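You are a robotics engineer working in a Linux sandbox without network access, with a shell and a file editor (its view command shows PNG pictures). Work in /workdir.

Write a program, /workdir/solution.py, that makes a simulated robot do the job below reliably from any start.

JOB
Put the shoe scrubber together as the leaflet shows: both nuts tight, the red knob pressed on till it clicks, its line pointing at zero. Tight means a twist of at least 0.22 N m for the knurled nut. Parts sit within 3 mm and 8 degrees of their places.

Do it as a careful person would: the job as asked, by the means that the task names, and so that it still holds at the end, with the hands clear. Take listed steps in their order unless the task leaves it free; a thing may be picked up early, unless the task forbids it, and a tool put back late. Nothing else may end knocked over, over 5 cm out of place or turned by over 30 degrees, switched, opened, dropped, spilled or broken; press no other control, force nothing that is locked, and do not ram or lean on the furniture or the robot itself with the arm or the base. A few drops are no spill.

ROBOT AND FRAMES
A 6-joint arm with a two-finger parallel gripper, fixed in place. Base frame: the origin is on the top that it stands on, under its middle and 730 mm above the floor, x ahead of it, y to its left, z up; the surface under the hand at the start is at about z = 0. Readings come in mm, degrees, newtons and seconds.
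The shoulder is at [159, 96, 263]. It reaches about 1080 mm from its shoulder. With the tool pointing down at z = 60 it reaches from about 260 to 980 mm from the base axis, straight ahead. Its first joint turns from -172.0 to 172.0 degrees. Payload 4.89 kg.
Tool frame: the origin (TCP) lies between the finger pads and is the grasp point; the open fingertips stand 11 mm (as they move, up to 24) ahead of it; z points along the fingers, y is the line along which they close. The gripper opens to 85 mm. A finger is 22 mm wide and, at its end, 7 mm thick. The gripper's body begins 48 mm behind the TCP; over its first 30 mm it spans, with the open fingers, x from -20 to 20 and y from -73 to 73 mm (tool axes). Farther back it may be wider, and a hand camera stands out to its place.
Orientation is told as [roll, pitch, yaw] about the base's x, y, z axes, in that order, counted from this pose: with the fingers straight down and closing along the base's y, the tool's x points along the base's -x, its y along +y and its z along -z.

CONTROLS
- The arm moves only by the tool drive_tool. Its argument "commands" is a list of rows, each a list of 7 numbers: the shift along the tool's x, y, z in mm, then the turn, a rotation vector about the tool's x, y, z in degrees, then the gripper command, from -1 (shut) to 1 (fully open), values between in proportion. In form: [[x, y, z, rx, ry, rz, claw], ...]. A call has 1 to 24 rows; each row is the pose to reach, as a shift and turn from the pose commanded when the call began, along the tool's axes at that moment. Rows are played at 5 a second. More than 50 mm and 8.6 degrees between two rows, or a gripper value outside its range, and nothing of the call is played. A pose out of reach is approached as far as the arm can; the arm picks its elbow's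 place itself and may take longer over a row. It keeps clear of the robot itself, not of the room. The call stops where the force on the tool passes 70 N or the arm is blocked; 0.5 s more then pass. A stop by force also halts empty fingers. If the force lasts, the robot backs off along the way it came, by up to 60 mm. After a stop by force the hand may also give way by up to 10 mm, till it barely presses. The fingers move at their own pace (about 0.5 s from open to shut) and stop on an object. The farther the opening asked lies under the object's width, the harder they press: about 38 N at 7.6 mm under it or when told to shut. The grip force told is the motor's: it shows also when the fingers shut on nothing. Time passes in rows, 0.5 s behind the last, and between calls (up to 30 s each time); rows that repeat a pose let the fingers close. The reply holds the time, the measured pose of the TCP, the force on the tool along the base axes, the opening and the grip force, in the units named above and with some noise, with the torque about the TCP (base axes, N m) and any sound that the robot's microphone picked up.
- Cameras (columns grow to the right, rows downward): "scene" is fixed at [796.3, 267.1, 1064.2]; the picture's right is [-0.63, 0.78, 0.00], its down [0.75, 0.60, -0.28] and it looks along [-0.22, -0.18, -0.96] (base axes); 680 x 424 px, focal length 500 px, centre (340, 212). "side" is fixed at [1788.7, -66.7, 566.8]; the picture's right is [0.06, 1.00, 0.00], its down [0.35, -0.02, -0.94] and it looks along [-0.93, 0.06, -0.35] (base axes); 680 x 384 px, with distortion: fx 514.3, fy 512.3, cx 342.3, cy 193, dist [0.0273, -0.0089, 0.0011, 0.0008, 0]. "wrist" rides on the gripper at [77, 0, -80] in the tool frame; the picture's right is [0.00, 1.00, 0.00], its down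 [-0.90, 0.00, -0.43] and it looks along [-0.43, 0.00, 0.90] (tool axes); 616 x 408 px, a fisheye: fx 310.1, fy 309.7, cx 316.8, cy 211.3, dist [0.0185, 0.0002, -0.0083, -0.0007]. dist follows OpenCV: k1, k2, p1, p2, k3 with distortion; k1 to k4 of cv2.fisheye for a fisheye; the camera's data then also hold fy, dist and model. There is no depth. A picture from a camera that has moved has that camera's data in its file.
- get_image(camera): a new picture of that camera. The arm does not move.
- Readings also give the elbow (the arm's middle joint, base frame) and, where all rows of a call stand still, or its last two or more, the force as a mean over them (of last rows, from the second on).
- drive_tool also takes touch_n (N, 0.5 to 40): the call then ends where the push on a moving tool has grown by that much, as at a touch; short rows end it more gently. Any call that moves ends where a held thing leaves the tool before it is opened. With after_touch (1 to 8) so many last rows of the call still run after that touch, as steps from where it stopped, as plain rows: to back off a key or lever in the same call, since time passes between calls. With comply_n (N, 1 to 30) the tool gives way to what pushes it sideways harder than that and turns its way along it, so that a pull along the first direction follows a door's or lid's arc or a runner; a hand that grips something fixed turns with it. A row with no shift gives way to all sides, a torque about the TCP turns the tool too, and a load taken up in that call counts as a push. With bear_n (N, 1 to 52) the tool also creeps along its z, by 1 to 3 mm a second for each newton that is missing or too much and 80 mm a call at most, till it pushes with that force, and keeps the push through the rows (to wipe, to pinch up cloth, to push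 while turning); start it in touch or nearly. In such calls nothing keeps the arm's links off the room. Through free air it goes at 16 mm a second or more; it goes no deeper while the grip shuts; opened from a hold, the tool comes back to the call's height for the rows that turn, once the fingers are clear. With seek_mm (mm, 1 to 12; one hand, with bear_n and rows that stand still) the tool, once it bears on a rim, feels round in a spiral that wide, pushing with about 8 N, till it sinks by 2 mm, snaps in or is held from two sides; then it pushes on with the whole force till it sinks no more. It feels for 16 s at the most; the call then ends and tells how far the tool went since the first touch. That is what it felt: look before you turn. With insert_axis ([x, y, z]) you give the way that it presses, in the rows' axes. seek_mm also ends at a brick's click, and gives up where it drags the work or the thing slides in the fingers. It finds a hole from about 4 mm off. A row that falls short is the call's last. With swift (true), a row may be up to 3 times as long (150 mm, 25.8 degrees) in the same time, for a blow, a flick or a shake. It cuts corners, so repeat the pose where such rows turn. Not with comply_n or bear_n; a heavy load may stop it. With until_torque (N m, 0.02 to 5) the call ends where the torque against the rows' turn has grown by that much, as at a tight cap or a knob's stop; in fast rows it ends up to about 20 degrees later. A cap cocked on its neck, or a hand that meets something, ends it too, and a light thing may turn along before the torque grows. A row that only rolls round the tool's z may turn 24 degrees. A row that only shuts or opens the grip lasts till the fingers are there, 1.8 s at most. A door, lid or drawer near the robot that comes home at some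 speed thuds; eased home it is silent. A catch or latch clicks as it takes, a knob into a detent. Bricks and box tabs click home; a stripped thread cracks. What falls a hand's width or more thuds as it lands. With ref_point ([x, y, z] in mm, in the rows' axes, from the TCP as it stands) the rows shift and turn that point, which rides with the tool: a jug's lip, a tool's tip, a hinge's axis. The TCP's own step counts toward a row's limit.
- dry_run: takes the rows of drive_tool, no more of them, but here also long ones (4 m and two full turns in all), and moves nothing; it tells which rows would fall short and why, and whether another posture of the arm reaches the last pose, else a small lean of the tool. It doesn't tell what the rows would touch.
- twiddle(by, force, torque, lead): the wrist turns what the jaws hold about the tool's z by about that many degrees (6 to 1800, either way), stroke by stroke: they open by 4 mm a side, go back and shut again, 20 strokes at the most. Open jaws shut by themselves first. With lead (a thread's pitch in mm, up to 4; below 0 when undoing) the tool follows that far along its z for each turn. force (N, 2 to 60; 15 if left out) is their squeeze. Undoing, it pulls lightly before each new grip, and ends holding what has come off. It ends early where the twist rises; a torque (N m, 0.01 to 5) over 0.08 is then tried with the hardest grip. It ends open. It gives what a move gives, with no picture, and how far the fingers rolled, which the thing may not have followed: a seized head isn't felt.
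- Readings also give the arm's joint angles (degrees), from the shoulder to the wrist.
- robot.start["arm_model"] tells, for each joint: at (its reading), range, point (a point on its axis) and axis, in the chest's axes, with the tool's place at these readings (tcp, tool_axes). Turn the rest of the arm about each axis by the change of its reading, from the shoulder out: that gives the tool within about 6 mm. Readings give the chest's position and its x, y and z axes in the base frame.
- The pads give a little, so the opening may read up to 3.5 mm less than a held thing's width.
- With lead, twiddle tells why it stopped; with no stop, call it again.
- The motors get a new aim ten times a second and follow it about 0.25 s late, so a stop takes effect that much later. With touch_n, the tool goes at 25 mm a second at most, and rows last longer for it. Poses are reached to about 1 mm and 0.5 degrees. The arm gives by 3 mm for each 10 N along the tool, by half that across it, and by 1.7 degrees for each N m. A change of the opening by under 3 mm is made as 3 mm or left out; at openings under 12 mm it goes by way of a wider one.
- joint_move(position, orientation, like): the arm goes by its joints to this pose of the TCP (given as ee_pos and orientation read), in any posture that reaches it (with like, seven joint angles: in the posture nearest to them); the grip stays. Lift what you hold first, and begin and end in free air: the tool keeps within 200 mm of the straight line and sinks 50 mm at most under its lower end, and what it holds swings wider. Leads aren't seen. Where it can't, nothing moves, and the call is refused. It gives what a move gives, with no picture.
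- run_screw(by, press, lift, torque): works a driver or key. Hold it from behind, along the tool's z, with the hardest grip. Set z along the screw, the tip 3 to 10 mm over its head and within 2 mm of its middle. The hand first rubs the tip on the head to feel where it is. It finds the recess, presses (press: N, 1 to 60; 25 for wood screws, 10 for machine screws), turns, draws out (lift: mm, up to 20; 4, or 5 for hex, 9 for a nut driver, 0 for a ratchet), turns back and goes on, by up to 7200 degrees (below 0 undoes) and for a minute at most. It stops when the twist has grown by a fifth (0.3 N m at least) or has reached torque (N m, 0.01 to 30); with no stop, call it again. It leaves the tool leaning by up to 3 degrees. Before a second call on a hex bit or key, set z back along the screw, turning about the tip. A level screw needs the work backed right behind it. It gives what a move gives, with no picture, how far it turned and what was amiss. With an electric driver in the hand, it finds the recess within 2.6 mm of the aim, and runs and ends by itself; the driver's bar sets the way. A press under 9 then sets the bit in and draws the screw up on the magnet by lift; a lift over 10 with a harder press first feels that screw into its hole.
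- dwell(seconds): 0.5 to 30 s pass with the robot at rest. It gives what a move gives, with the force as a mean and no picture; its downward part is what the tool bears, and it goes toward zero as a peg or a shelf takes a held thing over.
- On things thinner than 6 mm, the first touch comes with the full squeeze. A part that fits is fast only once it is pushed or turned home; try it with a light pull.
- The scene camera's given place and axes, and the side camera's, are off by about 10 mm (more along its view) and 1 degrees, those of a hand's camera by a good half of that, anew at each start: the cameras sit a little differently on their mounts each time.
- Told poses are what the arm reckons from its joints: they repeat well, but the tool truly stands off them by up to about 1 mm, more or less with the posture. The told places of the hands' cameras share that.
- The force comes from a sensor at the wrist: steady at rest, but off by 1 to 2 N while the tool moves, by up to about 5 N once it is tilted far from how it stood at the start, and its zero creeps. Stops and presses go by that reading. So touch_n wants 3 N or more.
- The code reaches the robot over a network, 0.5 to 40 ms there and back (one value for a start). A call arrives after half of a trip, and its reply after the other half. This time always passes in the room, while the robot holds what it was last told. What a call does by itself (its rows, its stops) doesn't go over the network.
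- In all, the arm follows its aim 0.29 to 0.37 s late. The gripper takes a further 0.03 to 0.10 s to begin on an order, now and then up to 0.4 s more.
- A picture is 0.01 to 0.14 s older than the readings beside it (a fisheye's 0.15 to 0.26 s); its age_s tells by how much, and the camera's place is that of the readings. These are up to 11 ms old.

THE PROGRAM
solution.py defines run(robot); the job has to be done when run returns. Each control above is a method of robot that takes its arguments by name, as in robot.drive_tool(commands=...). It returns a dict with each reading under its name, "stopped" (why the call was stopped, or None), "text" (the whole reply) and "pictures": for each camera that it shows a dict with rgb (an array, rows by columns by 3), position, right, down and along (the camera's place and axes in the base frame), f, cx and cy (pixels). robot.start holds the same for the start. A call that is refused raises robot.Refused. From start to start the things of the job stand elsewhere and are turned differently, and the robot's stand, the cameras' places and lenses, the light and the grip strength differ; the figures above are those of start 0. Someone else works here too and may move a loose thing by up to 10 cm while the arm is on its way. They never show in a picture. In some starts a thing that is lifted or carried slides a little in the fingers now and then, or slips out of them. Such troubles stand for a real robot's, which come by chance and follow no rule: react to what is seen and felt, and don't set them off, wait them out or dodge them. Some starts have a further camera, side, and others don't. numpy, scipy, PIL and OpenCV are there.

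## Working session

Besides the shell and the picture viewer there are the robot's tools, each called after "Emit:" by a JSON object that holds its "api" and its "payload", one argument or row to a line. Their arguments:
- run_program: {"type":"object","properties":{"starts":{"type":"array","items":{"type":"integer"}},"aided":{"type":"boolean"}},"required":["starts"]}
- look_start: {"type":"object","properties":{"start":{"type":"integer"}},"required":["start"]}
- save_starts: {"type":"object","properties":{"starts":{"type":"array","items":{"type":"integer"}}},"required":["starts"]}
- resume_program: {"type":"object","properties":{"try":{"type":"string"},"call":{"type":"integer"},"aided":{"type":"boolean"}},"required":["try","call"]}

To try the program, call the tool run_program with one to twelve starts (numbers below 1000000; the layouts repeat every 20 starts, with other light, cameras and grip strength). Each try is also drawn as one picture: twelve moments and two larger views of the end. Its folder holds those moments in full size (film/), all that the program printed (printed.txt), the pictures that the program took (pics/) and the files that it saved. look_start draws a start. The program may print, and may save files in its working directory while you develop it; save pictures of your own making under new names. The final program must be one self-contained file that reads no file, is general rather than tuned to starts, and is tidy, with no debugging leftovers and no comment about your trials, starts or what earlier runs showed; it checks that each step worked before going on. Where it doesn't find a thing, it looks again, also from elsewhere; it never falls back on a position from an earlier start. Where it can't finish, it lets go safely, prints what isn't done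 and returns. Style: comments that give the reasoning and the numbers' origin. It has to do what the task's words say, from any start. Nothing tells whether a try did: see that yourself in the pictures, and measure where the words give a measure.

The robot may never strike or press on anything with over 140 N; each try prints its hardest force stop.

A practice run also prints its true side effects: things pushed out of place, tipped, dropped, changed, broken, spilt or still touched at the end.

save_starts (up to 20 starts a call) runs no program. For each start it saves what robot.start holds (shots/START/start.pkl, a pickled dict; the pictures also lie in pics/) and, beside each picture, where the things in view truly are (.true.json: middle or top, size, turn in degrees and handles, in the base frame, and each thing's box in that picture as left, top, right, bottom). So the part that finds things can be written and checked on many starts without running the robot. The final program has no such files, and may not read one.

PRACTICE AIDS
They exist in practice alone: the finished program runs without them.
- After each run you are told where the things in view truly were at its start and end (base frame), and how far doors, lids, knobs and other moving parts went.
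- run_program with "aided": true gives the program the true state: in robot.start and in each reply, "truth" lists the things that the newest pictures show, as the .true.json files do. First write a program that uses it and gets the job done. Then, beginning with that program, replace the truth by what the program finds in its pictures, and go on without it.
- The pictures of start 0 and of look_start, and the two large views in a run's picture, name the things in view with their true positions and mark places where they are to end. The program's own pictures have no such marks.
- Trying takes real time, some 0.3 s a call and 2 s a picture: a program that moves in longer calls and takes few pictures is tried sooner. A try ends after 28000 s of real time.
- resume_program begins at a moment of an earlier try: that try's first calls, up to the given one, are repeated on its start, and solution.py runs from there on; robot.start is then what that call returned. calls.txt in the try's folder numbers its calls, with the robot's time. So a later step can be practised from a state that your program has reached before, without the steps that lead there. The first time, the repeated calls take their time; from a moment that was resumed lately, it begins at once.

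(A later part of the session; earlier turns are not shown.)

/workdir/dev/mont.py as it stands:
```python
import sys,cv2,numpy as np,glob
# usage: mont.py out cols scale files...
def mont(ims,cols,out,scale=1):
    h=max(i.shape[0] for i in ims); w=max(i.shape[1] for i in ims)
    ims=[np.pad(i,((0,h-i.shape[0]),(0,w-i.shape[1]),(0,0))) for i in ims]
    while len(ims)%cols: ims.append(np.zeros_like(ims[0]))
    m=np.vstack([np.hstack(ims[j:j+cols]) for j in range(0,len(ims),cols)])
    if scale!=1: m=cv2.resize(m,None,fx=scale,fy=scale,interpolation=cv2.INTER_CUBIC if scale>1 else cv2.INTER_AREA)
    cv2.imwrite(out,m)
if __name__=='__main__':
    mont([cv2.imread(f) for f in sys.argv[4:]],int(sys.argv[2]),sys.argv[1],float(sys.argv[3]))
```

```bash
cd /workdir; sed -n 1,300p src/h_job.py
```

```text
# ------------------------------------------------------------------ the job

ATTEMPTS = 8
TOUCH = 12.0  # enough for a chamfer to draw a part in by a millimetre or two, far less than moves it in the fingers
# A nut has to take 0.22 N m. The pads slip on it at about 0.45 N m, and the twist is read to about 0.03.
NUT_AIM, NUT_TIGHT = 0.42, 0.3
STROKE = 44  # of the wrist on a nut; there is room for that even close to the arm's column
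KNOB_PUSH = 55.0  # push fits take up to 45 N


class Seat:
    """A part's place on the base. All heights are those of the part's top, but for the entry that it passes.

    Under `caught` the part is past whatever could catch it; at `release` it is let go.
    """

    def __init__(self, kind, at, entry, home, caught, release=None, spindle=None):
        self.kind, self.at, self.home, self.caught, self.spindle = kind, at, home, caught, spindle
        self.hover = entry + kind.height + 10
        self.release = release or home
        # What the attempts on this seat have come to so far.
        self.false_finds, self.bad_yaws, self.carries = [], [], 0
        self.visited = False

    def places(self, z):
        """The ways that the part may stand there, in the base's frame."""
        return [upright(*self.at, z, yaw) for yaw in range(0, 360, self.kind.period or 15)]


def leaflet():
    """The seats, in the leaflet's order."""
    seats, top = [], DECK_Z
    for kind in (COLLAR, BLUE, YELLOW, WHITE):
        top += kind.height
        # At 104 mm the palm would meet the spindle's tip, so a part is let go at 112 and slides home by itself.
        seats += [Seat(kind, at, SPINDLE_TOP, top, SHOULDER_Z + kind.height - 7, max(top, 112), index)
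                  for index, at in enumerate(SPINDLES)]
    # A nut rests on its thread's start.
    start = NUT_TOP + NUT_TURNS * THREAD_PITCH
    seats += [Seat(NUT, at, SPINDLE_TOP, NUT_TOP, start + 2.5, start, index) for index, at in enumerate(SPINDLES)]
    return seats + [Seat(GUARD, CHANNEL, CHANNEL_TOP, DECK_Z + GUARD.height, DECK_Z + GUARD.height + 5),
                    Seat(KNOB, KNOB_PIN, KNOB_PIN_TOP, KNOB_TOP, KNOB_TOP + 4),
                    Seat(CUP, RING, RING_TOP, PANEL_Z + CUP.height, PANEL_Z + CUP.height + 4)]


def grip_pose(part, yaw, lean):
    kind = part.kind
    depth, shift = kind.depth, np.zeros(3)
    if kind.square_hole:
        # A leaning finger's corner must stay above the flange under the hub.
        depth -= max(11 * np.sin(np.radians(abs(lean))) - 0.5, 0)
    elif kind is GUARD:
        # 20 mm off its middle, the camera sees the guard's end.
        shift = -20 * heading(yaw - yaw_of(part.frame))
    else:
        depth = np.clip(part.at[2] - TRAY_RIM - 1.5, 6, depth)
    return part.frame @ backed(hand_pose(shift - depth * UP, yaw - yaw_of(part.frame), lean), tip_reach(kind.width))


def awkwardness(tool, points, blocks):
    """Cost of a working pose: for coming within 20 mm of things, for nearing a joint's end, for a twisted wrist."""
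    arm = Posture(tool)
    if arm.spare < 0 or not reachable(raised(tool, 35)):
        return np.inf
    return 3 * max(20 - clearance(tool, points, blocks), 0) + 5 * max(9 - arm.spare, 0) + abs(arm.last) / 20


class Job:
    def __init__(self, robot):
        self.arm = Arm(robot)
        self.bench = Bench(self.arm)
        self.to_do, self.faults = leaflet(), []
        self.troubles = (Trouble, robot.Refused)
        self.last_grip = None
        self.base_found_at = None

    # ---- taking a part

    def best_place(self, seat, held):
        """(cost, place in the base's frame) of the handiest way to seat a part held like this."""
        points, blocks = hand_points(seat.kind.width + 12), self.bench.blocks(spindle=seat.spindle, deck=False)
        return min(((awkwardness(self.bench.base @ place @ inverse(held), points, blocks), place)
                    for place in seat.places(seat.release)), key=lambda option: option[0])

    def choose_grip(self, part, seat):
        """Yaw and lean of the grip that is handiest both here and at the seat. Very near or far parts need a lean."""
        kind = part.kind
        points, blocks = hand_points(kind.width + 22), self.bench.blocks(without=part)
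        yaws = yaw_of(part.frame) + np.array([0, 180]) if kind is GUARD else np.arange(0, 360, 15)
        options = []
        for lean in (0, 6, -6, 12, -12, 18, -18, 24, -24, 29, -29):
            for yaw in yaws:
                grip = grip_pose(part, yaw, lean)
                cost = 3 * abs(lean) + 60 * sum(abs(wrap(yaw - bad, 180)) < 40 for bad in seat.bad_yaws)
                cost += awkwardness(grip, points, blocks) if reachable(backed(grip, 40)) else np.inf
                if cost < min([option[0] for option in options], default=1000) + 30:
                    options.append((cost + self.best_place(seat, inverse(grip) @ part.frame)[0], yaw, lean))
        for cost, yaw, lean in sorted(options)[:25]:
            grip = grip_pose(part, yaw, lean)
            if cost < np.inf and self.arm.can_follow([*self.bench.way_to(backed(grip, kind.depth + 22)), grip]):
                log('grip', kind.name, round(cost), yaw, lean)  # DEV
                return yaw, lean
        raise Trouble(f'the {kind.name} is out of reach')

    @staticmethod
    def measure(part, views):
        """Fit the part to close pictures. It stands upright unless it plainly rests on something, like a tray's rim."""
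        kind = part.kind
        fit = fit_part(kind, views, upright(*part.at, yaw_of(part.frame)), [3, 3, 3, 0.01, 0.01])
        tilted = fit_edges(views, kind.edges, fit.frame, [3, 3, 3, 8, 8, 0.5], (5, 4, 3, 2, 2))
        if tilt_of(tilted.frame) > 6 and tilted.share > fit.share + 0.06:
            fit = tilted
        # Someone may have moved it since the older pictures, so the newest has to agree by itself.
        newest = fit_edges(views[-1:], kind.edges, fit.frame, [0.3, 0.3, 0.3, 0.01, 0.01, 0.01], (2, 2))
        log('measure', fit.at, round(fit.yaw, 1), round(fit.share, 2), 'tilted', round(tilt_of(tilted.frame), 1), round(tilted.share, 2), 'newest', round(newest.share, 2), TRUTH(kind, fit))  # DEV
        if min(fit.share, newest.share + 0.05) < 0.45:
            raise Trouble(f'the {kind.name} is not where it was')
        part.frame = fit.frame

    def look_from_aside(self, grip):
        """A picture whose rays cross those from just above the grip at about 20 degrees."""
        bench = self.bench
        room = max(ELBOW_ROOM, Posture(backed(grip, 50)).elbow_back)
        stations = [within_reach(nudged(grip, [x, y, -110, 0, 0, 0]), room) for x, y in ((0, 50), (0, -50), (-50, 0))]
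        for tool in stations:
            if clearance(tool, bench.body(), bench.blocks()) > 15 and self.arm.can_follow(bench.way_to(tool)):
                return bench.look_from(tool)
        return bench.look_from(within_reach(backed(grip, 110), room))

    def take(self, seat, part=None):
        """Pick up a part for a seat; it is looked for unless it is given."""
        arm, bench, kind = self.arm, self.bench, seat.kind
        arm.aim_opening(85)
        part = part or bench.find(kind, seat.false_finds)
        seat.false_finds.append(part.at)  # till the close pictures bear it out
        views = [self.look_from_aside(grip_pose(part, *self.choose_grip(part, seat)))]
        self.measure(part, part.views + views)
        yaw, lean = self.choose_grip(part, seat)
        above = backed(grip_pose(part, yaw, lean), kind.depth + 22)
        arm.aim_opening(kind.width + 22)
        turning = np.abs(difference(arm.tool, above)[3:]).max() > 20
        views.append(bench.look_from(above, None if turning else arm.at[2]))
        self.measure(part, views)
        seat.false_finds.pop()
        self.last_grip = grip_pose(part, yaw, lean)
        if not arm.move(self.last_grip, step=5, touch_n=10):
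            seat.bad_yaws.append(yaw)
            raise Trouble(f'a finger met something beside the {kind.name}')
        arm.settle(self.last_grip)
        arm.grip(kind.width)
        bench.load, seat.carries = Load(part, arm.look()), 0
        bench.loose = [other for other in bench.loose if other is not part]
        arm.travel(self.over_last_grip(), step=12)
        bench.load.follow(arm.look())

    def over_last_grip(self):
        """Leaving along the fingers also draws a disc out from under the robot's stand."""
        upright_only = self.bench.load.kind is GUARD
        return within_reach(raised(self.last_grip, 50) if upright_only else backed(self.last_grip, 50))

    def let_go(self):
        self.arm.release(self.bench.load.kind.width + 14)
        self.bench.load = None

    def put_back(self):
        """Set the load down where it was taken."""
        arm, bench = self.arm, self.bench
        over = self.over_last_grip()
        bench.go(over)
        arm.move(self.last_grip, raised(self.last_grip, -2), step=4, touch_n=TOUCH)
        bench.loose.append(Part(bench.load.kind, arm.tool @ bench.load.held))
        self.let_go()
        arm.travel(over, step=12)

    # ---- seating a part

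    def load_frame(self):
        return self.arm.tool @ self.bench.load.held

    def tool_for(self, place, z):
        """The tool pose that has the load at a place on the base, its top at the height z."""
        return self.bench.base @ at_height(place, z) @ inverse(self.bench.load.held)

    def look_past_load(self):
        """One picture shows both the load and the base, so the camera's own errors largely cancel."""
        view = self.arm.look()
        self.bench.load.follow(view)
        self.bench.follow_base(view, Part(self.bench.load.kind, self.load_frame()))

    def carry(self, seat):
        """Bring the load over its seat, and return the way that it is to stand there."""
        arm, bench, kind = self.arm, self.bench, seat.kind
        seat.carries += 1
        cost, place = self.best_place(seat, bench.load.held)
        if cost == np.inf:
            raise Trouble(f'the seat of the {kind.name} is out of reach')
        passing = NUT_TOP + 20 + kind.height + (GUARD_SAG if kind is GUARD else 0)
        bench.go(within_reach(self.tool_for(place, passing)))
        self.look_past_load()
        seat.visited = True
        if kind is GUARD and seat.carries > 1:
            self.regrip_guard(seat, place, passing)
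        if not arm.move(self.tool_for(place, seat.hover), step=5, hold=3, touch_n=TOUCH):
            raise Trouble(f'the {kind.name} met something above its seat')
        self.look_past_load()
        arm.settle(self.tool_for(place, seat.hover))
        return place

    def regrip_guard(self, seat, place, passing):
        """Stand the guard on the deck beside its channel, which undoes a swing, and grip it at full depth again."""
        arm, bench = self.arm, self.bench
        # 16 mm from the channel's middle it stands clear of both the channel's wall and the brushes.
        beside = pose([0, -16, 0]) @ place
        arm.travel(within_reach(self.tool_for(beside, passing)))
        grip = self.tool_for(beside, seat.home)
        arm.move(raised(grip, 40), raised(grip, -5), step=4, touch_n=TOUCH + 4)
        log('stood guard', arm.at[2] - grip[2, 3], bool(arm.stopped))  # DEV
        self.let_go()
        arm.move(grip, step=4, hold=2)
        arm.grip(GUARD.width)
        bench.load = Load(Part(GUARD, bench.base @ at_height(beside, seat.home)), arm.look())
        arm.travel(raised(arm.tool, GUARD_SAG), step=12)

    def feed(self, seat, place):
        """Lower the load into its seat. Where it catches, lift it a little and try just beside."""
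        arm, kind = self.arm, seat.kind
        # The chamfers take up about 1 mm and 4 degrees, and often centre a part at its first touch.
        # The knob's lead-in is poor on the side of its line, so it is aimed a little to the other.
        tries = [(0, -0.8, 0), (0, -1.6, 0)] if kind is KNOB else [(0, 0, 0)]
        tries += [(0, 0, 0)] + [(*1.3 * heading(bearing)[:2], 0) for bearing in (0, 180, 90, 270)]
        tries += [(0, 0, 5), (0, 0, -5)] if kind.square_hole else []
        tries += [(*2.2 * heading(bearing)[:2], 0) for bearing in (45, 225, 135, 315)]
        for number, (x, y, turn) in enumerate(tries):
            aim = place @ upright(x, y, 0, turn)
            if number:
                arm.move(self.tool_for(aim, self.load_frame()[2, 3] + 3), hold=2)
            arm.move(self.tool_for(aim, max(seat.caught - 6, seat.release - 2)), step=3, touch_n=TOUCH)
            log('feed', (round(x, 1), round(y, 1), turn), difference(self.bench.base @ at_height(place, 0), self.load_frame())[[0, 1, 2, 5]], bool(arm.stopped))  # DEV
            if self.load_frame()[2, 3] < seat.caught:
                break
        else:
            raise Trouble(f'the {kind.name} would not go into its seat')
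        # Go on from where the seat has drawn the part to.
        aim = inverse(self.bench.base) @ self.load_frame()
        aim = upright(*aim[:3, 3], yaw_of(aim))
        for _ in range(3):
            if self.load_frame()[2, 3] < seat.release + 1.5:
                break
            arm.move(self.tool_for(aim, seat.release - 2), step=4, touch_n=TOUCH)
            log('lower', self.load_frame()[2, 3], bool(arm.stopped))  # DEV

    def feed_guard(self, seat, place):
        """Dip one corner into the channel, run it up to the channel's end, and lower the other corner.

        Fed level, an end that caught would have 100 mm of leverage to swing the guard between the pads.
        """
        arm, bench = self.arm, self.bench
        home = bench.base @ at_height(place, seat.home)

        def tool(end, x, y, z, tilt):
            """The leading corner is x beyond its place, y beside it and z above it."""
            corner = pose([end * GUARD_HALF, 0, -GUARD_HEIGHT])
            return home @ corner @ pose([end * x, y, z], rot('y', end * tilt)) @ inverse(bench.load.held @ corner)

        def corner_offset():
            corner = [end * GUARD_HALF, 0, -GUARD_HEIGHT]
            return (apply(inverse(home) @ self.load_frame(), corner) - corner) * [end, 1, 1]

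        # The end nearer to the fingers leads, if the arm allows. Tilted by 5 degrees, the other is 17 mm higher.
        nearer = np.sign(inverse(bench.load.held)[0, 3])
        end = max((nearer, -nearer), key=lambda end: min(Posture(tool(end, 8, 0, 20, 5)).spare, 3))
        for y in (0, -2, 2, -4, 4):
            arm.move(tool(end, -12, y, 22, 5), step=6, hold=2)
            arm.move(tool(end, -12, y, 4, 5), step=3, touch_n=9)
            log('feed', y, corner_offset(), bool(arm.stopped))  # DEV
            if corner_offset()[2] < 9:
                break
        else:
            raise Trouble('the splash guard would not go into its channel')
        arm.move(tool(end, 8, y, 4, 5), step=3, touch_n=5)
        x, y, _ = corner_offset()
        log('run up', corner_offset(), bool(arm.stopped))  # DEV
        arm.move(tool(end, x + 1, y, 3, 0), step=3, hold=2)
        arm.move(tool(end, x, y, -2, 0), step=2, touch_n=6)
        log('lower', corner_offset(), self.load_frame()[2, 3], bool(arm.stopped), arm.force)  # DEV
        if self.load_frame()[2, 3] > seat.caught:
            raise Trouble('the splash guard caught on its channel')
        # It stands on its narrow edge, so the fingers stay close till it has come to rest.
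        arm.release(GUARD.width + 3)

    def bring(self, seat):
        """Put a part into its seat, and return the height of its top."""
        # A part that would not go in twice probably sits in the fingers other than it seems.
        if self.bench.load and seat.carries >= 2 and seat.kind is not GUARD:
            self.put_back()
        if not self.bench.load:
            self.take(seat)
        self.arm.heard = ''
```

```bash
cd /workdir; sed -n 300,600p src/h_job.py
```

```text
        self.arm.heard = ''
        feed = self.feed_guard if seat.kind is GUARD else self.feed
        feed(seat, self.carry(seat))
        top = self.load_frame()[2, 3]
        self.let_go()
        return top

    # ---- checking and fastening a part

    def look_at_seat(self, seat):
        """The part's fit if it is seen home in its seat, from one of up to three sides; else None."""
        arm, bench, kind = self.arm, self.bench, seat.kind

        def edges(eye):
            found = kind.edges(eye)
            if not kind.square_hole:
                return found
            spindle = hidden_by_drum(found[:, :3], eye, (0, 0), 9.5, 0, SPINDLE_TOP - seat.home)
            return found[~spindle & (np.hypot(found[:, 0], found[:, 1]) > 12)]

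        def station(turn):
            low = hand_pose(apply(bench.base, [*seat.at, seat.home + 70]), yaw_of(bench.base) + turn)
            heights = [within_reach(raised(low, rise)) for rise in range(0, 120, 10)]
            return next((tool for tool in heights if clearance(tool, bench.body(), bench.blocks()) > 25), heights[-1])

        # Wide open, the fingers leave the view free and stand well clear on both sides of a spindle.
        bench.go_up()
        arm.set_opening(85)
        # Seen from along the base, the other spindle is in the way and the guard's height does not show.
        stations = [station(turn) for turn in (90, 270, 45, 135, 225, 315)]
        stations.sort(key=lambda tool: abs(Posture(tool).last - Posture(arm.tool).last))
        for tool in [tool for tool in stations if reachable(tool)][:3]:
            view = bench.look_from(tool)
            bench.follow_base(view, Part(kind, bench.base @ upright(*seat.at, seat.home)))
            home = bench.base @ upright(*seat.at, seat.home)
            turned = home @ upright(0, 0, 0, line_turn(view, home)) if kind is KNOB else home
            fit = fit_edges([view], edges, turned, [0.7, 0.7, 3, 0.1, 0.1, 5 if kind is KNOB else 0.1])
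            log('seated', kind.name, difference(home, fit.frame)[[0, 1, 2, 5]], round(fit.share, 2), fit.count, TRUTH(kind, fit))  # DEV
            if fit.share > 0.5 and abs(fit.at[2] - home[2, 3]) < 2.5:
                return fit
        return None

    def touch_top(self, seat, force):
        """Lower the fingertips onto the part, and return the height of its top; 0 if none is there."""
        arm, bench, kind = self.arm, self.bench, seat.kind
        # The fingers straddle a spindle, stand on the cup's rim, and else are shut.
        opening = 20 if kind.square_hole else 34 if kind is CUP else 0
        points, blocks = hand_points(opening), bench.blocks(spindle=seat.spindle, deck=False)
        # With its fingertips at 95 mm the palm is just clear of the spindle's tip.
        lowest = apply(bench.base, [*seat.at, max(seat.home - 8, 95 if kind.square_hole else 0)])
        options = [backed(hand_pose(lowest, yaw, lean), tip_reach(opening))
                   for yaw in range(0, 360, 15) for lean in ((0,) if opening else (0, -12, -24))]
        tips = min(options, key=lambda tool: awkwardness(tool, points, blocks) + 3 * (180 - tilt_of(tool)))
        bench.go(within_reach(at_height(tips, TRAVEL_Z)))
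        arm.set_opening(opening)
        bench.steer(raised(tips, seat.hover - lowest[2]))
        rest = arm.force[2]
        # A top just above the lowest point presses too little to stop the hand.
        if arm.move(tips, step=3, hold=2, touch_n=force) and arm.force[2] - rest < 3:
            if arm.at[2] > tips[2, 3] + 4:
                raise Trouble(f'the hand cannot get down to the {kind.name}')
            return 0.0
        log('felt', apply(arm.tool, [0, 0, tip_reach(opening)])[2], seat.home)  # DEV
        return apply(arm.tool, [0, 0, tip_reach(opening)])[2]

    def feel_top(self, seat):
        """The height of the part's top, after a push that sends it home if it only sticks."""
        top = self.touch_top(seat, TOUCH)
        self.bench.go_up()
        return top

    def screw_down(self, seat, top):
        """Spin the nut down from a height with a light grip, then tighten it against the wrist's torque reading."""
        arm = self.arm

        def grip_at(z, last):
            nut = Part(NUT, self.bench.base @ upright(*seat.at, z))
            return grip_pose(nut, facing_yaw(nut.at) - last, 0)

        def room_from(last):
            swept = np.linspace(*np.sort([Posture(arm.tool).last, last, last + STROKE])[[0, 2]], 24)
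            return min(1, *[Posture(grip_at(seat.home, angle)).spare for angle in swept])

        # Near the column the last joint has room only toward its ends, with the camera turned outward.
        last = max((-45, -168, 168 - STROKE), key=room_from)
        turned = 0.0

        def centre():
            # The hand creeps off the nut's axis from stroke to stroke.
            grip = grip_at(max(top - THREAD_PITCH * turned / 360, seat.home), last)
            arm.travel(grip, step=5, hold=2)
            arm.settle(grip)

        arm.set_opening(NUT.width + 14)
        # Spinning stops when the twist rises, or at once where the wrist has no room for its long strokes.
        for _ in range(NUT_TURNS + 2):
            centre()
            turned += arm.twiddle(360, 0.2, THREAD_PITCH)
            if arm.stopped:
                break
        arm.set_opening(NUT.width + 14)
        for _ in range(int((360 * (NUT_TURNS + 3) - turned) / STROKE)):
            centre()
            zero = arm.twist
            arm.grip(NUT.width)
            # The call counts the torque's growth only, and the grip itself may already twist the nut.
            rows = [nudged(arm.tool, [0, 0, 0, 0, 0, angle]) for angle in range(2, STROKE + 1, 2)]
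            arm.play(rows, until_torque=max(NUT_AIM - (arm.twist - zero), 0.1))
            twist = NUT_AIM if 'torque' in str(arm.stopped) else arm.twist - zero
            turned += STROKE
            log('tighten', turned, twist, round(arm.twist - zero, 2), arm.stopped and arm.stopped[:50])  # DEV
            arm.release(NUT.width + 14)
            if twist > NUT_TIGHT:
                return
        raise Trouble('the nut would not come tight')

    def press_home(self, seat):
        """Press the knob on with the shut fingertips: it would slide between the pads before it clicks."""
        arm = self.arm
        if not self.touch_top(seat, 5):
            raise Trouble('the knob is not on its pin')
        # The arm gives 3 mm for 10 N, so each 2 mm add about 7 N.
        pushed = 0
        while 'snap' not in arm.heard and arm.force[2] < KNOB_PUSH and pushed < 26:
            arm.play([raised(arm.tool, -2)] * 3)
            pushed += 2
            log('press', pushed, arm.at, arm.force, arm.heard)  # DEV
        arm.play([raised(arm.tool, pushed + 10)] * 2)
        if 'snap' not in arm.heard:
            raise Trouble('the knob did not click')

    def steady_guard(self, seat):
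        """True once the guard is seen upright. If it leans, fingers that stop just short of it stand it up."""
        arm, bench = self.arm, self.bench
        for _ in range(3):
            if self.look_at_seat(seat):
                return True
            guard = Part(GUARD, bench.base @ upright(*seat.at, seat.home))
            grip = max((grip_pose(guard, yaw_of(guard.frame) + turn, 0) for turn in (0, 180)),
                       key=lambda tool: Posture(tool).spare)
            arm.aim_opening(30)
            bench.go(raised(grip, 45))
            if not arm.move(grip, step=5, touch_n=10):
                raise Trouble('a finger met the splash guard')
            arm.settle(grip)
            arm.set_opening(GUARD.width + 2)
            arm.set_opening(30)
        return False

    def attempt(self, seat):
        arm, bench, kind = self.arm, self.bench, seat.kind
        # After a mishap at the seat the part may be there already, or stick above it.
        top = 0.0
        if seat.visited and not bench.load:
            top = seat.home if self.look_at_seat(seat) else self.feel_top(seat)
        if top > seat.release + 3:
            self.take(seat, Part(kind, bench.base @ upright(*seat.at, top)))
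        if bench.load or top < seat.home - 3:
            top = self.bring(seat)
        if kind is NUT:
            self.screw_down(seat, top)
        elif kind is KNOB and 'snap' not in arm.heard:
            self.press_home(seat)
        seen = self.steady_guard(seat) if kind is GUARD else self.look_at_seat(seat)
        if not seen and abs(self.feel_top(seat) - seat.home) > 3:
            raise Trouble(f'the {kind.name} is not home in its seat')
        # Once it has clicked the knob no longer turns, and pulling at it would lift the loose base.
        if kind is KNOB and seen and abs(wrap(seen.yaw - yaw_of(bench.base))) > 8:
            self.faults.append("the knob's line does not point at zero")

    # ---- the whole

    def make_room(self):
        """Draw the base a little outward if it stands too near for the hand to work upright over its spindles."""
        arm, bench = self.arm, self.bench

        def spindles():
            return sorted(apply(bench.base, [[*at, 0] for at in SPINDLES]), key=lambda point: apart(point, AXIS))

        for _ in range(3):
            near, far = spindles()
            outward = heading(bearing_of(near))
            # At 216 mm the gripper's sides clear the shoulder. A thing counts as in its place within 50 mm.
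            length = min(216 - apart(near, AXIS), 46 - apart(bench.base[:3, 3], self.base_found_at))
            if length < 5:
                return
            # The fingers close along the pull, so that the spindle cannot slide out between them.
            grip = min((hand_pose(far + 130 * UP, yaw_of(bench.base) + turn) for turn in range(0, 360, 90)),
                       key=lambda tool: length * abs(tool[:3, 0] @ outward) + abs(Posture(tool).last) / 100)
            arm.aim_opening(45)
            bench.follow_base(bench.look_from(at_height(grip, 200)))
            if not arm.move(grip, step=5, touch_n=10):
                raise Trouble('a finger met the spindle')
            arm.grip(2 * SPINDLE_HALF)
            # Held so high up, the base would dig its front edge in; with most of its weight borne it slides freely.
            there = pose(arm.at + length * outward, arm.tool[:3, :3])
            arm.move(raised(arm.tool, 5), raised(there, 5), there, step=3, hold=3, touch_n=40)
            arm.release(45)
            bench.base = pose(bench.base[:3, 3] + length * outward, bench.base[:3, :3])
            arm.travel(at_height(arm.tool, 200))
            arm.aim_opening(85)
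            bench.refind_base()

    def rise(self):
        """Nothing is known of the table yet, so the hand first rises above all that may stand on it."""
        arm = self.arm
        # Beside the mast, the arm can rise only after it has swung away.
        swing = upright(*AXIS, max(MAST_AT + 15 - Posture(arm.tool).first, 0)) @ pose(-AXIS)
        top = max(LEAFLET_TOP + 25, arm.at[2])
        arm.move(swing @ arm.tool, within_reach(at_height(swing @ arm.tool, top)))

    def prepare(self):
        self.bench.find_base()
        self.bench.calibrate_camera()
        if self.base_found_at is None:
            self.base_found_at = self.bench.base[:3, 3]
        self.make_room()

    def back_off(self):
        """Get the hand free after a mishap, keeping hold of a load only."""
        arm, bench = self.arm, self.bench
        if bench.load and arm.gripped is None:
            # It has slipped out, and is looked for under the hand first.
            bench.loose.append(Part(bench.load.kind, upright(*arm.at[:2], bench.load.kind.height)))
            bench.load = None
        if not bench.load and arm.claw == -1:
            arm.release(arm.opening + 16)
        if bench.beside_base(arm.at) < 20:
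            arm.travel(*bench.climb(arm.tool, max(TRAVEL_Z, NUT_TOP + 20 + bench.hang(arm.tool))), step=15)
        elif arm.at[2] < 150:
            arm.travel(within_reach(backed(arm.tool, 50)), step=15)

    def persist(self, step, *arguments):
        for attempt in range(ATTEMPTS):
            try:
                if attempt:
                    self.back_off()
                    # Whatever went wrong at the base may have come of its shifting, or have shifted it.
                    if step != self.prepare and self.bench.beside_base(self.arm.at) < 20:
                        self.bench.refind_base()
                return step(*arguments)
            except self.troubles as trouble:
                print(f'Attempt {attempt + 1}: {trouble}.')
                log('TROUBLE', trouble)  # DEV
        raise Unfinished(f'{ATTEMPTS} attempts failed')

    def assemble(self):
        guard = next(seat for seat in self.to_do if seat.kind is GUARD)
        self.rise()
        self.persist(self.prepare)
        while self.to_do:
            seat = self.to_do[0]
            self.persist(self.attempt, seat)
            if seat.kind.square_hole:
                self.bench.stacks[seat.spindle] = seat.home
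            self.bench.guard_in |= seat.kind is GUARD
            self.to_do.pop(0)
        # Pressing the knob on may have jolted the guard.
        self.persist(self.steady_guard, guard)

    def stand_clear(self):
        """Set down whatever is still held, and leave the hand open high above the table."""
        try:
            self.back_off()
            if self.bench.load:
                self.put_back()
            self.arm.aim_opening(85)
            self.bench.look_down_on(self.bench.base[:3, 3])
        except self.troubles as trouble:
            print(f'The hand could not be drawn clear: {trouble}.')


def run(robot):
    robot = Spy(robot)  # DEV
    job = Job(robot)
    try:
        job.assemble()
        print(', but '.join(['The shoe scrubber is put together', *job.faults]) + '.')
    except Unfinished as reason:
        left = ', '.join(seat.kind.name for seat in job.to_do) or 'the last look at the splash guard'
        print(f'Stopped, as {reason}. Not done: {left}.')
    job.stand_clear()
```

```bash
cd /workdir; ls runs | tail -12; cat dev/lg.sh; cat dev/hook.py; grep -n "cup" runs/027_start138/log.txt | head -40; tail -60 runs/027_start138/log.txt | cut -c1-220
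```

```text
024_start172
025_start118
025_start138
025_start158
025_start166
025_start167
025_start172
026_start138
027_start118
027_start138
027_start158
027_start169
#!/bin/bash
# lg.sh run from to [width]
sed -n "$2,$3p" /workdir/runs/$1/log.txt | sed -E "s/'stops so far': '[^']*',? ?//; s/; the commanded pos[^{]*//; s/ \{\}//; s/'out of reach, approached as far as the arm can': //; s/the force on the tool changed by as much as was asked/touch/; s/stopped in //; s/\{'touch_n': ([0-9.]*)\}/tn\1/; s/ drive / /" | grep -v "^  seen\| dry every" | cut -c1-${4:-210}

# ---- development hooks
import pickle as _pk, time as _tm
_LOG=open('log.txt','w')
def log(*a):
    with np.printoptions(suppress=True,precision=2,linewidth=200,legacy='1.25'): print(*a,file=_LOG,flush=True)
_STD=('stopped','text','time','ee_pos','orientation','force','mean force','wrist_torque','width','finger_force','joint angles','elbow',"joints allow a turn about the tool's z of",'chest position','chest axes','truth','pictures','arm_model')
class Spy:
    def __init__(s,robot): s.r=robot; s.start=robot.start; s.Refused=robot.Refused; s.n=0; s.k=0; s.last=robot.start; s.truth=robot.start.get('truth'); globals()['_SPY']=s
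    def __getattr__(s,name):
        def call(**kw):
            r=getattr(s.r,name)(**kw); s.k+=1
            if r.get('truth') and r.get('pictures'): s.truth=r['truth']
            if name=='get_image':
                l=s.last; fn=f"{kw['camera']}{s.n:03d}"; s.n+=1; log(f'  #{s.k} PIC',fn)
                _pk.dump(dict(pic=r['pictures'][kw['camera']],p=np.array(l['ee_pos']),R=rot('xyz',l['orientation'])@FINGERS_DOWN,w=l['width'],truth=r.get('truth')),open(fn+'.pkl','wb'))
            elif name=='dry_run': log(f'  #{s.k} dry',r['text'][:150])
            else:
                s.last=r; o={k:v for k,v in kw.items() if k!='commands'}
                log(f'  #{s.k} {name[:5]}',len(kw.get('commands',[])),o or '','t',r['time'],r['ee_pos'],r['orientation'],'F',r.get('mean force',r['force']),'Tz',r['wrist_torque'][2],'w',r['width'],r['finger_force'],'j',r['joint angles'][0],r['joint angles'][1],r['joint angles'][6],('STOP '+r['stopped'][:90]) if r['stopped'] else '',{k:v for k,v in r.items() if k not in _STD and not k.startswith('stopped')} or '')
            return r
        return call
    def true(s,name): return [t for t in s.truth if t['name']==name]
def true_frame(t): return upright(*t['centre'][:2],0 if t['name']=='scrubber base' else t['foot_top_z'][1],t['yaw'])
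def TRUTH(kind,fit):
    T=[t for t in (_SPY.truth or []) if t['name']==kind.name]
    if not T: return ''
    t=min(T,key=lambda t:apart(t['centre'],fit.at)); top=np.array(t['centre'])+[0,0,kind.height/2]
    return 'ERR %s yaw %.0f tilt %s'%(np.round(fit.at-top,1),wrap(fit.yaw-t['yaw'],kind.period) if kind.period else 0,t['tilt'])
77:  seen soap cup 0.43 [ 323.1  -327.44] fit [ 320.33 -332.3    47.48] 0.3 ERR [ 3.3  0.7 -2.5] yaw 0 tilt 0
131:  seen soap cup 0.62 [ 316.35 -332.2 ] fit [ 316.39 -332.5    47.46] 0.58 ERR [-0.6  0.5 -2.5] yaw 0 tilt 0
185:  seen soap cup 0.93 [ 317.13 -332.55] fit [ 317.05 -332.89   48.25] 0.6 ERR [ 0.   0.1 -1.8] yaw 0 tilt 0
413:  seen soap cup 0.91 [ 317.48 -331.98] fit [ 317.35 -332.3    49.17] 0.57 ERR [ 0.4  0.7 -0.8] yaw 0 tilt 0
437:  seen soap cup 0.91 [ 317.8  -331.86] fit [ 317.54 -332.84   48.41] 0.57 ERR [ 0.5  0.2 -1.6] yaw 0 tilt 0
549:  seen soap cup 0.84 [ 316.78 -331.9 ] fit [ 316.6  -331.99   48.3 ] 0.57 ERR [-0.4  1.  -1.7] yaw 0 tilt 0
620:  seen soap cup 0.63 [ 316.36 -331.81] fit [ 316.81 -332.12   48.36] 0.53 ERR [-0.2  0.9 -1.6] yaw 0 tilt 0
746:  seen soap cup 0.97 [ 315.7  -333.51] fit [ 315.88 -333.33   48.49] 0.53 ERR [-1.1 -0.3 -1.5] yaw 0 tilt 0
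812:  seen soap cup 0.94 [ 315.88 -330.83] fit [ 316.54 -331.91   48.37] 0.58 ERR [-0.5  1.1 -1.6] yaw 0 tilt 0
817:grip soap cup 13 285 0
823:grip soap cup 13 285 0
874:TROUBLE the soap cup would not go into its seat
  #614 drive 14  t 1474.8 [287.6, -299.7, 344.6] [-0.2, 24.1, -93.2] F [0.71, -0.04, -0.75] Tz 0.0 w 41.5 43.4 j -77.8 -5.2 14.1  
  #615 PIC wrist166
find_base [ 335.91 -150.76    3.31] 101.66371953934 0.2109375 128
  #616 PIC scene167
  #617 drive 12  t 1478.1 [394.0, -397.8, 342.1] [0.4, -0.1, -65.1] F [-0.01, 0.03, -0.37] Tz -0.01 w 41.5 43.6 j -65.1 3.1 0.0  
  #618 PIC wrist168
  #619 drive 18  t 1482.9 [412.6, -60.2, 345.4] [-0.3, 24.0, -18.1] F [-0.26, -1.66, -2.02] Tz -0.15 w 41.5 43.1 j -28.4 -5.4 -9.5  
  #620 PIC wrist169
find_base [363.64  47.6    0.8 ] -5.983234844701552 0.9316239316239316 117
  #621 drive 7  t 1485.3 [422.7, 0.0, 346.4] [0.3, 23.9, -16.8] F [-0.07, -1.59, -1.69] Tz -0.14 w 41.5 43.4 j -20.7 -5.2 -3.6  
  #622 PIC wrist170
  #623 drive 8  t 1487.5 [418.1, 96.9, 346.1] [0.1, 24.0, -16.8] F [-0.36, -1.7, -1.55] Tz -0.12 w 41.5 43.8 j -8.5 -5.2 7.6  
  #624 PIC wrist171
refind_base [364.08  48.32  -0.28] -6.248845944339691 0.4583333333333333 240
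  #625 PIC scene172
  #626 PIC wrist173
  #627 drive 20  t 1493.5 [333.7, -244.5, 346.3] [-0.1, 23.9, -69.5] F [0.3, -0.5, -1.6] Tz -0.03 w 41.5 43.6 j -64.5 -5.3 4.5  
  #628 drive 13  t 1496.7 [204.1, -336.0, 346.6] [-0.1, 24.2, -93.0] F [0.7, 0.31, -0.61] Tz 0.03 w 41.5 43.7 j -89.3 -5.2 3.4  
  #629 PIC wrist174
find_base [283.58  69.16   3.38] -88.69839071850654 0.29292929292929293 99
  #630 PIC scene175
  #631 PIC wrist176
  #632 drive 20  t 1502.2 [430.1, -41.3, 344.9] [-0.1, 24.3, -41.3] F [0.5, -1.5, -1.6] Tz -0.07 w 41.5 43.2 j -30.5 -5.0 9.9  
  #633 drive 12  t 1505.2 [411.3, 132.4, 345.4] [-0.3, 23.8, -18.3] F [-0.14, -1.8, -1.85] Tz -0.13 w 41.5 43.4 j -4.1 -5.4 13.1  
  #634 PIC wrist177
find_base [362.71  36.22  -0.68] -6.066968005979131 0.32075471698113206 106
  #635 PIC scene178
  #636 PIC wrist179
  #637 drive 20  t 1510.7 [331.0, -245.7, 346.0] [0.2, 23.9, -63.0] F [0.9, -0.6, -1.5] Tz -0.01 w 41.5 43.6 j -63.6 -5.0 -0.6  
  #638 drive 17  t 1514.7 [97.4, -356.5, 347.0] [-0.3, 23.9, -92.9] F [0.8, 0.25, -0.6] Tz 0.0 w 41.5 43.2 j -102.9 -5.4 -9.1  
  #639 PIC wrist180
find_base [ 227.43 -172.75   -1.67] 67.53713370501109 0.16666666666666666 108
  #640 PIC scene181
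  #641 drive 20  t 1519.7 [565.1, -59.7, 342.1] [-0.2, 1.9, -21.4] F [0.0, -0.1, -0.7] Tz -0.01 w 41.5 43.8 j -21.9 2.7 -0.5  
  #642 drive 8  t 1521.9 [579.8, -0.6, 341.6] [0.1, -0.1, -14.9] F [-0.14, 0.13, -0.58] Tz -0.01 w 41.5 43.4 j -15.1 3.2 -0.2  
  #643 PIC wrist182
  #644 drive 11  t 1525.2 [421.1, 43.3, 346.7] [0.1, 24.1, -17.8] F [-0.42, -1.97, -1.86] Tz -0.15 w 41.5 43.2 j -15.5 -5.5 2.1  
  #645 PIC wrist183
find_base [364.1   48.01   0.17] -6.251839363042923 0.42063492063492064 126
  #646 PIC scene184
  #647 drive 20  t 1530.2 [395.9, 398.4, 341.7] [0.1, 0.0, 35.0] F [0.0, 0.11, -0.39] Tz -0.01 w 41.5 43.9 j 34.9 3.4 -0.1  
  #648 PIC wrist185
  #649 drive 20  t 1535.3 [499.2, -47.9, 346.5] [-0.1, 13.2, -35.0] F [0.1, -0.4, -1.6] Tz -0.03 w 41.5 43.5 j -25.1 -1.1 9.6  
  #650 drive 15  t 1538.9 [287.7, -300.0, 345.4] [0.3, 24.0, -92.9] F [0.42, 0.22, -0.9] Tz 0.03 w 41.5 43.8 j -78.0 -5.3 13.6  
  #651 PIC wrist186
find_base [294.16  72.38  -1.32] -80.12816113697295 0.21904761904761905 105
  #652 PIC scene187
  #653 drive 12  t 1542.3 [394.8, -398.4, 340.9] [0.0, 0.0, -65.0] F [-0.11, 0.07, -0.61] Tz -0.01 w 41.5 43.9 j -64.9 3.4 0.1  
  #654 PIC wrist188
  #655 drive 19  t 1547.2 [412.6, -59.7, 346.2] [-0.2, 23.9, -18.1] F [-0.19, -1.73, -1.88] Tz -0.15 w 41.5 43.4 j -28.5 -5.5 -9.5  
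  #656 PIC wrist189
find_base [364.   48.1   0.2] -6.080647831115879 0.9576271186440678 118
  #657 drive 4  t 1549.0 [412.6, -59.7, 346.2] [-0.2, 23.8, -18.1] F [-0.02, -2.18, -1.86] Tz -0.15 w 41.5 43.0 j -28.5 -5.5 -9.5  
  #658 drive 18  t 1553.2 [316.9, -332.0, 102.4] [-0.3, 0.3, -75.2] F [0.18, -0.05, -0.42] Tz -0.01 w 41.5 43.5 j -70.7 12.5 4.4  
  #659 drive 14 {'touch_n': 12.0} t 1556.6 [317.5, -333.3, 53.5] [0.1, 0.0, -74.7] F [-0.6, 1.2, 6.1] Tz 0.0 w 41.5 43.5 j -70.9 21.2 3.7  
  #660 drive 4  t 1558.6 [317.5, -333.3, 53.5] [0.1, 0.1, -74.7] F [-0.21, -0.08, 0.02] Tz 0.01 w 56.3 0.1 j -71.0 21.2 3.7  
  #661 drive 8  t 1560.8 [316.8, -332.7, 101.5] [0.1, -0.1, -75.2] F [-0.12, 0.31, -0.33] Tz 0.0 w 56.3 0.1 j -71.0 12.7 4.1  
  #662 drive 20  t 1565.7 [443.5, -94.9, 329.8] [-0.1, 15.3, -37.6] F [0.2, -0.6, -1.0] Tz -0.03 w 85.3 0.1 j -34.2 -5.7 3.3  
  #663 drive 8  t 1567.9 [418.9, 51.0, 329.7] [0.1, 23.8, -17.0] F [0.06, -1.61, -1.52] Tz -0.11 w 85.3 0.1 j -14.5 -5.3 2.3  
  #664 PIC wrist190
```

```bash
cd /workdir; cat dev/util.py; cat dev/stats.py; cat dev/exg.py
```

```text
import sys; sys.path.insert(0,'/workdir/dev')
from sol import *
import pickle,glob,json,time
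from mont import mont
np.set_printoptions(suppress=True,linewidth=200,precision=2,legacy='1.25')
def load(run,pat='wrist*.pkl'): return [pickle.load(open(f,'rb')) for f in sorted(glob.glob(f'/workdir/runs/{run}/{pat}'))]
def mkview(d,he=np.zeros(6)): return View(d['pic'],pose(d['p'],d['R']) if d['pic'].get('model')=='fisheye' else None,d.get('w') or d.get('r',{}).get('width',85),he)
def draw(view,frame,model,s=2,crop=None,found=True,im=None):
    im=cv2.resize(view.rgb[...,::-1],None,fx=s,fy=s,interpolation=cv2.INTER_CUBIC) if im is None else im
    e=model(apply(inverse(frame),view.eye)); P=apply(frame,e[:,:3]); ok=view.sees(P); uv=view.project(P)
    for p,o in zip(uv,ok): cv2.circle(im,tuple(int(round(v*16)) for v in (p+.5)*s-.5),16,(0,255,0) if o else (0,0,255),-1,cv2.LINE_AA,4)
    if crop:
        c=((view.project(frame[:3,3])+.5)*s).astype(int); im=np.pad(im,((crop,crop),(crop,crop),(0,0))); c=np.clip(c,0,[im.shape[1]-2*crop,im.shape[0]-2*crop])
        im=im[c[1]:c[1]+2*crop,c[0]:c[0]+2*crop].copy()
    return im
def shot(s):
    st=pickle.load(open(f'/workdir/shots/{s}/start.pkl','rb')); out={}
    for cam,p in st['pictures'].items():
        T=json.load(open(f'/workdir/shots/{s}/pics/000_{cam}.true.json')); T=T if isinstance(T,list) else T['things']
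        tool=pose(st['ee_pos'],rot('xyz',st['orientation'])@FINGERS_DOWN) if cam=='wrist' else None
        out[cam]=(View(p,tool),T)
    return out
def true_frame(t): return upright(*t['centre'][:2],0 if t['name']=='scrubber base' else t['foot_top_z'][1],t['yaw'])
def mount_of(run):
    for l in open(f'/workdir/runs/{run}/log.txt'):
        if l.startswith('mount'): m=np.array(l[l.index('[')+1:l.index(']')].split(),float)
    return m
def pic(run,n):
    d=pickle.load(open(f'/workdir/runs/{run}/wrist{n:03d}.pkl','rb')); return mkview(d,mount_of(run)),d['truth']
KINDS=(COLLAR,BLUE,YELLOW,WHITE,NUT,KNOB,CUP,GUARD)
def events(run,tag):
    last=None;kind=None
    for l in open(f'/workdir/runs/{run}/log.txt'):
        if 'PIC wrist' in l: last=int(l.split('wrist')[1])
        if l.startswith('grip '): kind=[k for k in KINDS if k.name in l][0]
        if l.startswith(tag): yield kind,last,l
def truth_of(kind,v,T):
    t=min([t for t in T if t['name']==kind.name],key=lambda t:apart(t['centre'],v.tool[:3,3]))
    return upright(*t['centre'][:2],t['centre'][2]+kind.height/2,t['yaw']),t
import sys,re,glob,numpy as np,collections
np.set_printoptions(suppress=True,precision=2,linewidth=200)
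def nums(s): return [float(x) for x in re.findall(r'-?\d+\.?\d*(?:e-?\d+)?',s)]
S=collections.defaultdict(list); F=collections.defaultdict(list); H=collections.defaultdict(list); M=collections.defaultdict(list); T=[]
for f in sorted(sum([glob.glob(f'/workdir/runs/{p}*/log.txt') for p in sys.argv[1:]],[])):
    kind='?'; nf=0; run=f.split('/')[-2]
    for l in open(f):
        if l.startswith('grip '): kind=l.split()[1]+' '+l.split()[2]
        if l.startswith('seated'): n=nums(l); S[' '.join(l.split()[1:3])].append(n[:6])
        if l.startswith('feed'): nf+=1
        elif nf and not l.startswith('  #'): F[kind].append(nf); nf=0
        if l.startswith('held') and 'ERR' in l: n=nums(l); H[kind].append(n[6:7]+n[8:12])
        if l.startswith('measure') and 'ERR' in l: n=nums(l); M[kind].append([n[4],n[7],*n[8:12]])
        if l.startswith('tighten'): T.append(nums(l)[:3]+['stopped' in l])
        if l.startswith(('TROUBLE','felt')): print(run,l.strip())
for k,s in S.items():
    s=np.array(s); print(k,'| seated n',len(s),'share',np.percentile(s[:,4],[0,10,50]),'dz',np.percentile(s[:,2],[0,50,100]),'| feeds',sorted(F[k])[-6:],'of',len(F[k]))
    if H[k]: h=np.array(H[k]); m=np.array(M[k]); print('     held share',np.percentile(h[:,0],[0,10]),'xy',np.percentile(np.hypot(h[:,1],h[:,2]),[50,90]),'z',np.percentile(h[:,3],[10,50,90]),'yaw',np.percentile(abs(h[:,4]),[90,100]),'| measure share',np.percentile(m[:,0],[0,10]),np.percentile(m[:,1],[0,10]),'z',np.median(m[:,4]))
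print('tighten',[(int(t[0]),t[2],int(t[3])) for t in T])
def run(robot):
    robot=Spy(robot); job=Job(robot); arm,bench=job.arm,job.bench; arm.aim_opening(18)
    arm.mount=np.array([1.68,1.37,-0.11,0.23,-0.08,-0.24]); bench.base=upright(336.7,43.4,0,95.6); bench.stacks=[150,150]
    job.to_do=job.to_do[10:]; seat,knob,cup=job.to_do; seat.visited=True
    def true(tag):
        robot.get_image(camera='wrist'); t=robot.true('splash guard')[0]; log('TRIAL',tag,t['centre'],t['tilt'])
    log('steady',job.steady_guard(seat)); true('start')
    for err in [(0,0),(3,0),(-3,0),(0,2),(0,-2),(3,2),(-3,-2),(7,-2),(-7,2),(0,3.5)]:
        try:
            home=bench.base@upright(*seat.at,seat.home); guard=Part(GUARD,home); grip=grip_pose(guard,yaw_of(home),0)
            arm.aim_opening(30); bench.go(raised(grip,45)); arm.move(grip,step=5,hold=2); arm.settle(grip); arm.grip(4)
            bench.load=Load(guard,arm.look()); job.last_grip=grip
            arm.travel(raised(arm.tool,26),step=6)
            job.feed_guard(seat,upright(seat.at[0]+err[0],seat.at[1]+err[1],168)); job.let_go(); true(err)
            log('steady',job.steady_guard(seat)); true('after')
        except Trouble as e:
            log('TROUBLE',e); job.back_off(); job.persist(job.attempt,seat); true('mended')
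    # tip it on purpose, then mend
    for side in (1,-1):
        home=bench.base@upright(*seat.at,seat.home); grip=grip_pose(Part(GUARD,home),yaw_of(home),0)
        arm.aim_opening(30); bench.go(raised(grip,45)); arm.move(grip,step=5,hold=2); arm.move(nudged(grip,[0,side*18,0,0,0,0]),step=3,hold=2); arm.move(grip,hold=2); true('tipped')
        log('steady',job.steady_guard(seat)); true('after')
    bench.guard_in=True
    knob.places=lambda z:[upright(*knob.at,z,20)]
    try: job.attempt(knob)
    except Trouble as e: log('TROUBLE',e)
    robot.get_image(camera='wrist'); log(robot.true('speed knob'))
    if not bench.load:
        k=Part(KNOB,bench.base@upright(*knob.at,80)); grip=grip_pose(k,facing_yaw(k.at),0); arm.aim_opening(50); bench.go(raised(grip,40)); arm.move(grip,step=5,hold=2); arm.grip(32)
        for i in range(8):
            arm.play([nudged(arm.tool,[0,0,0,0,0,3])]*3); robot.get_image(camera='wrist'); log('turn',i,yaw_of(arm.tool@pose([0,0,0],FINGERS_DOWN)),arm.twist,robot.true('speed knob')[0]['yaw'],arm.heard)
        arm.release(50); arm.travel(raised(arm.tool,120))
```

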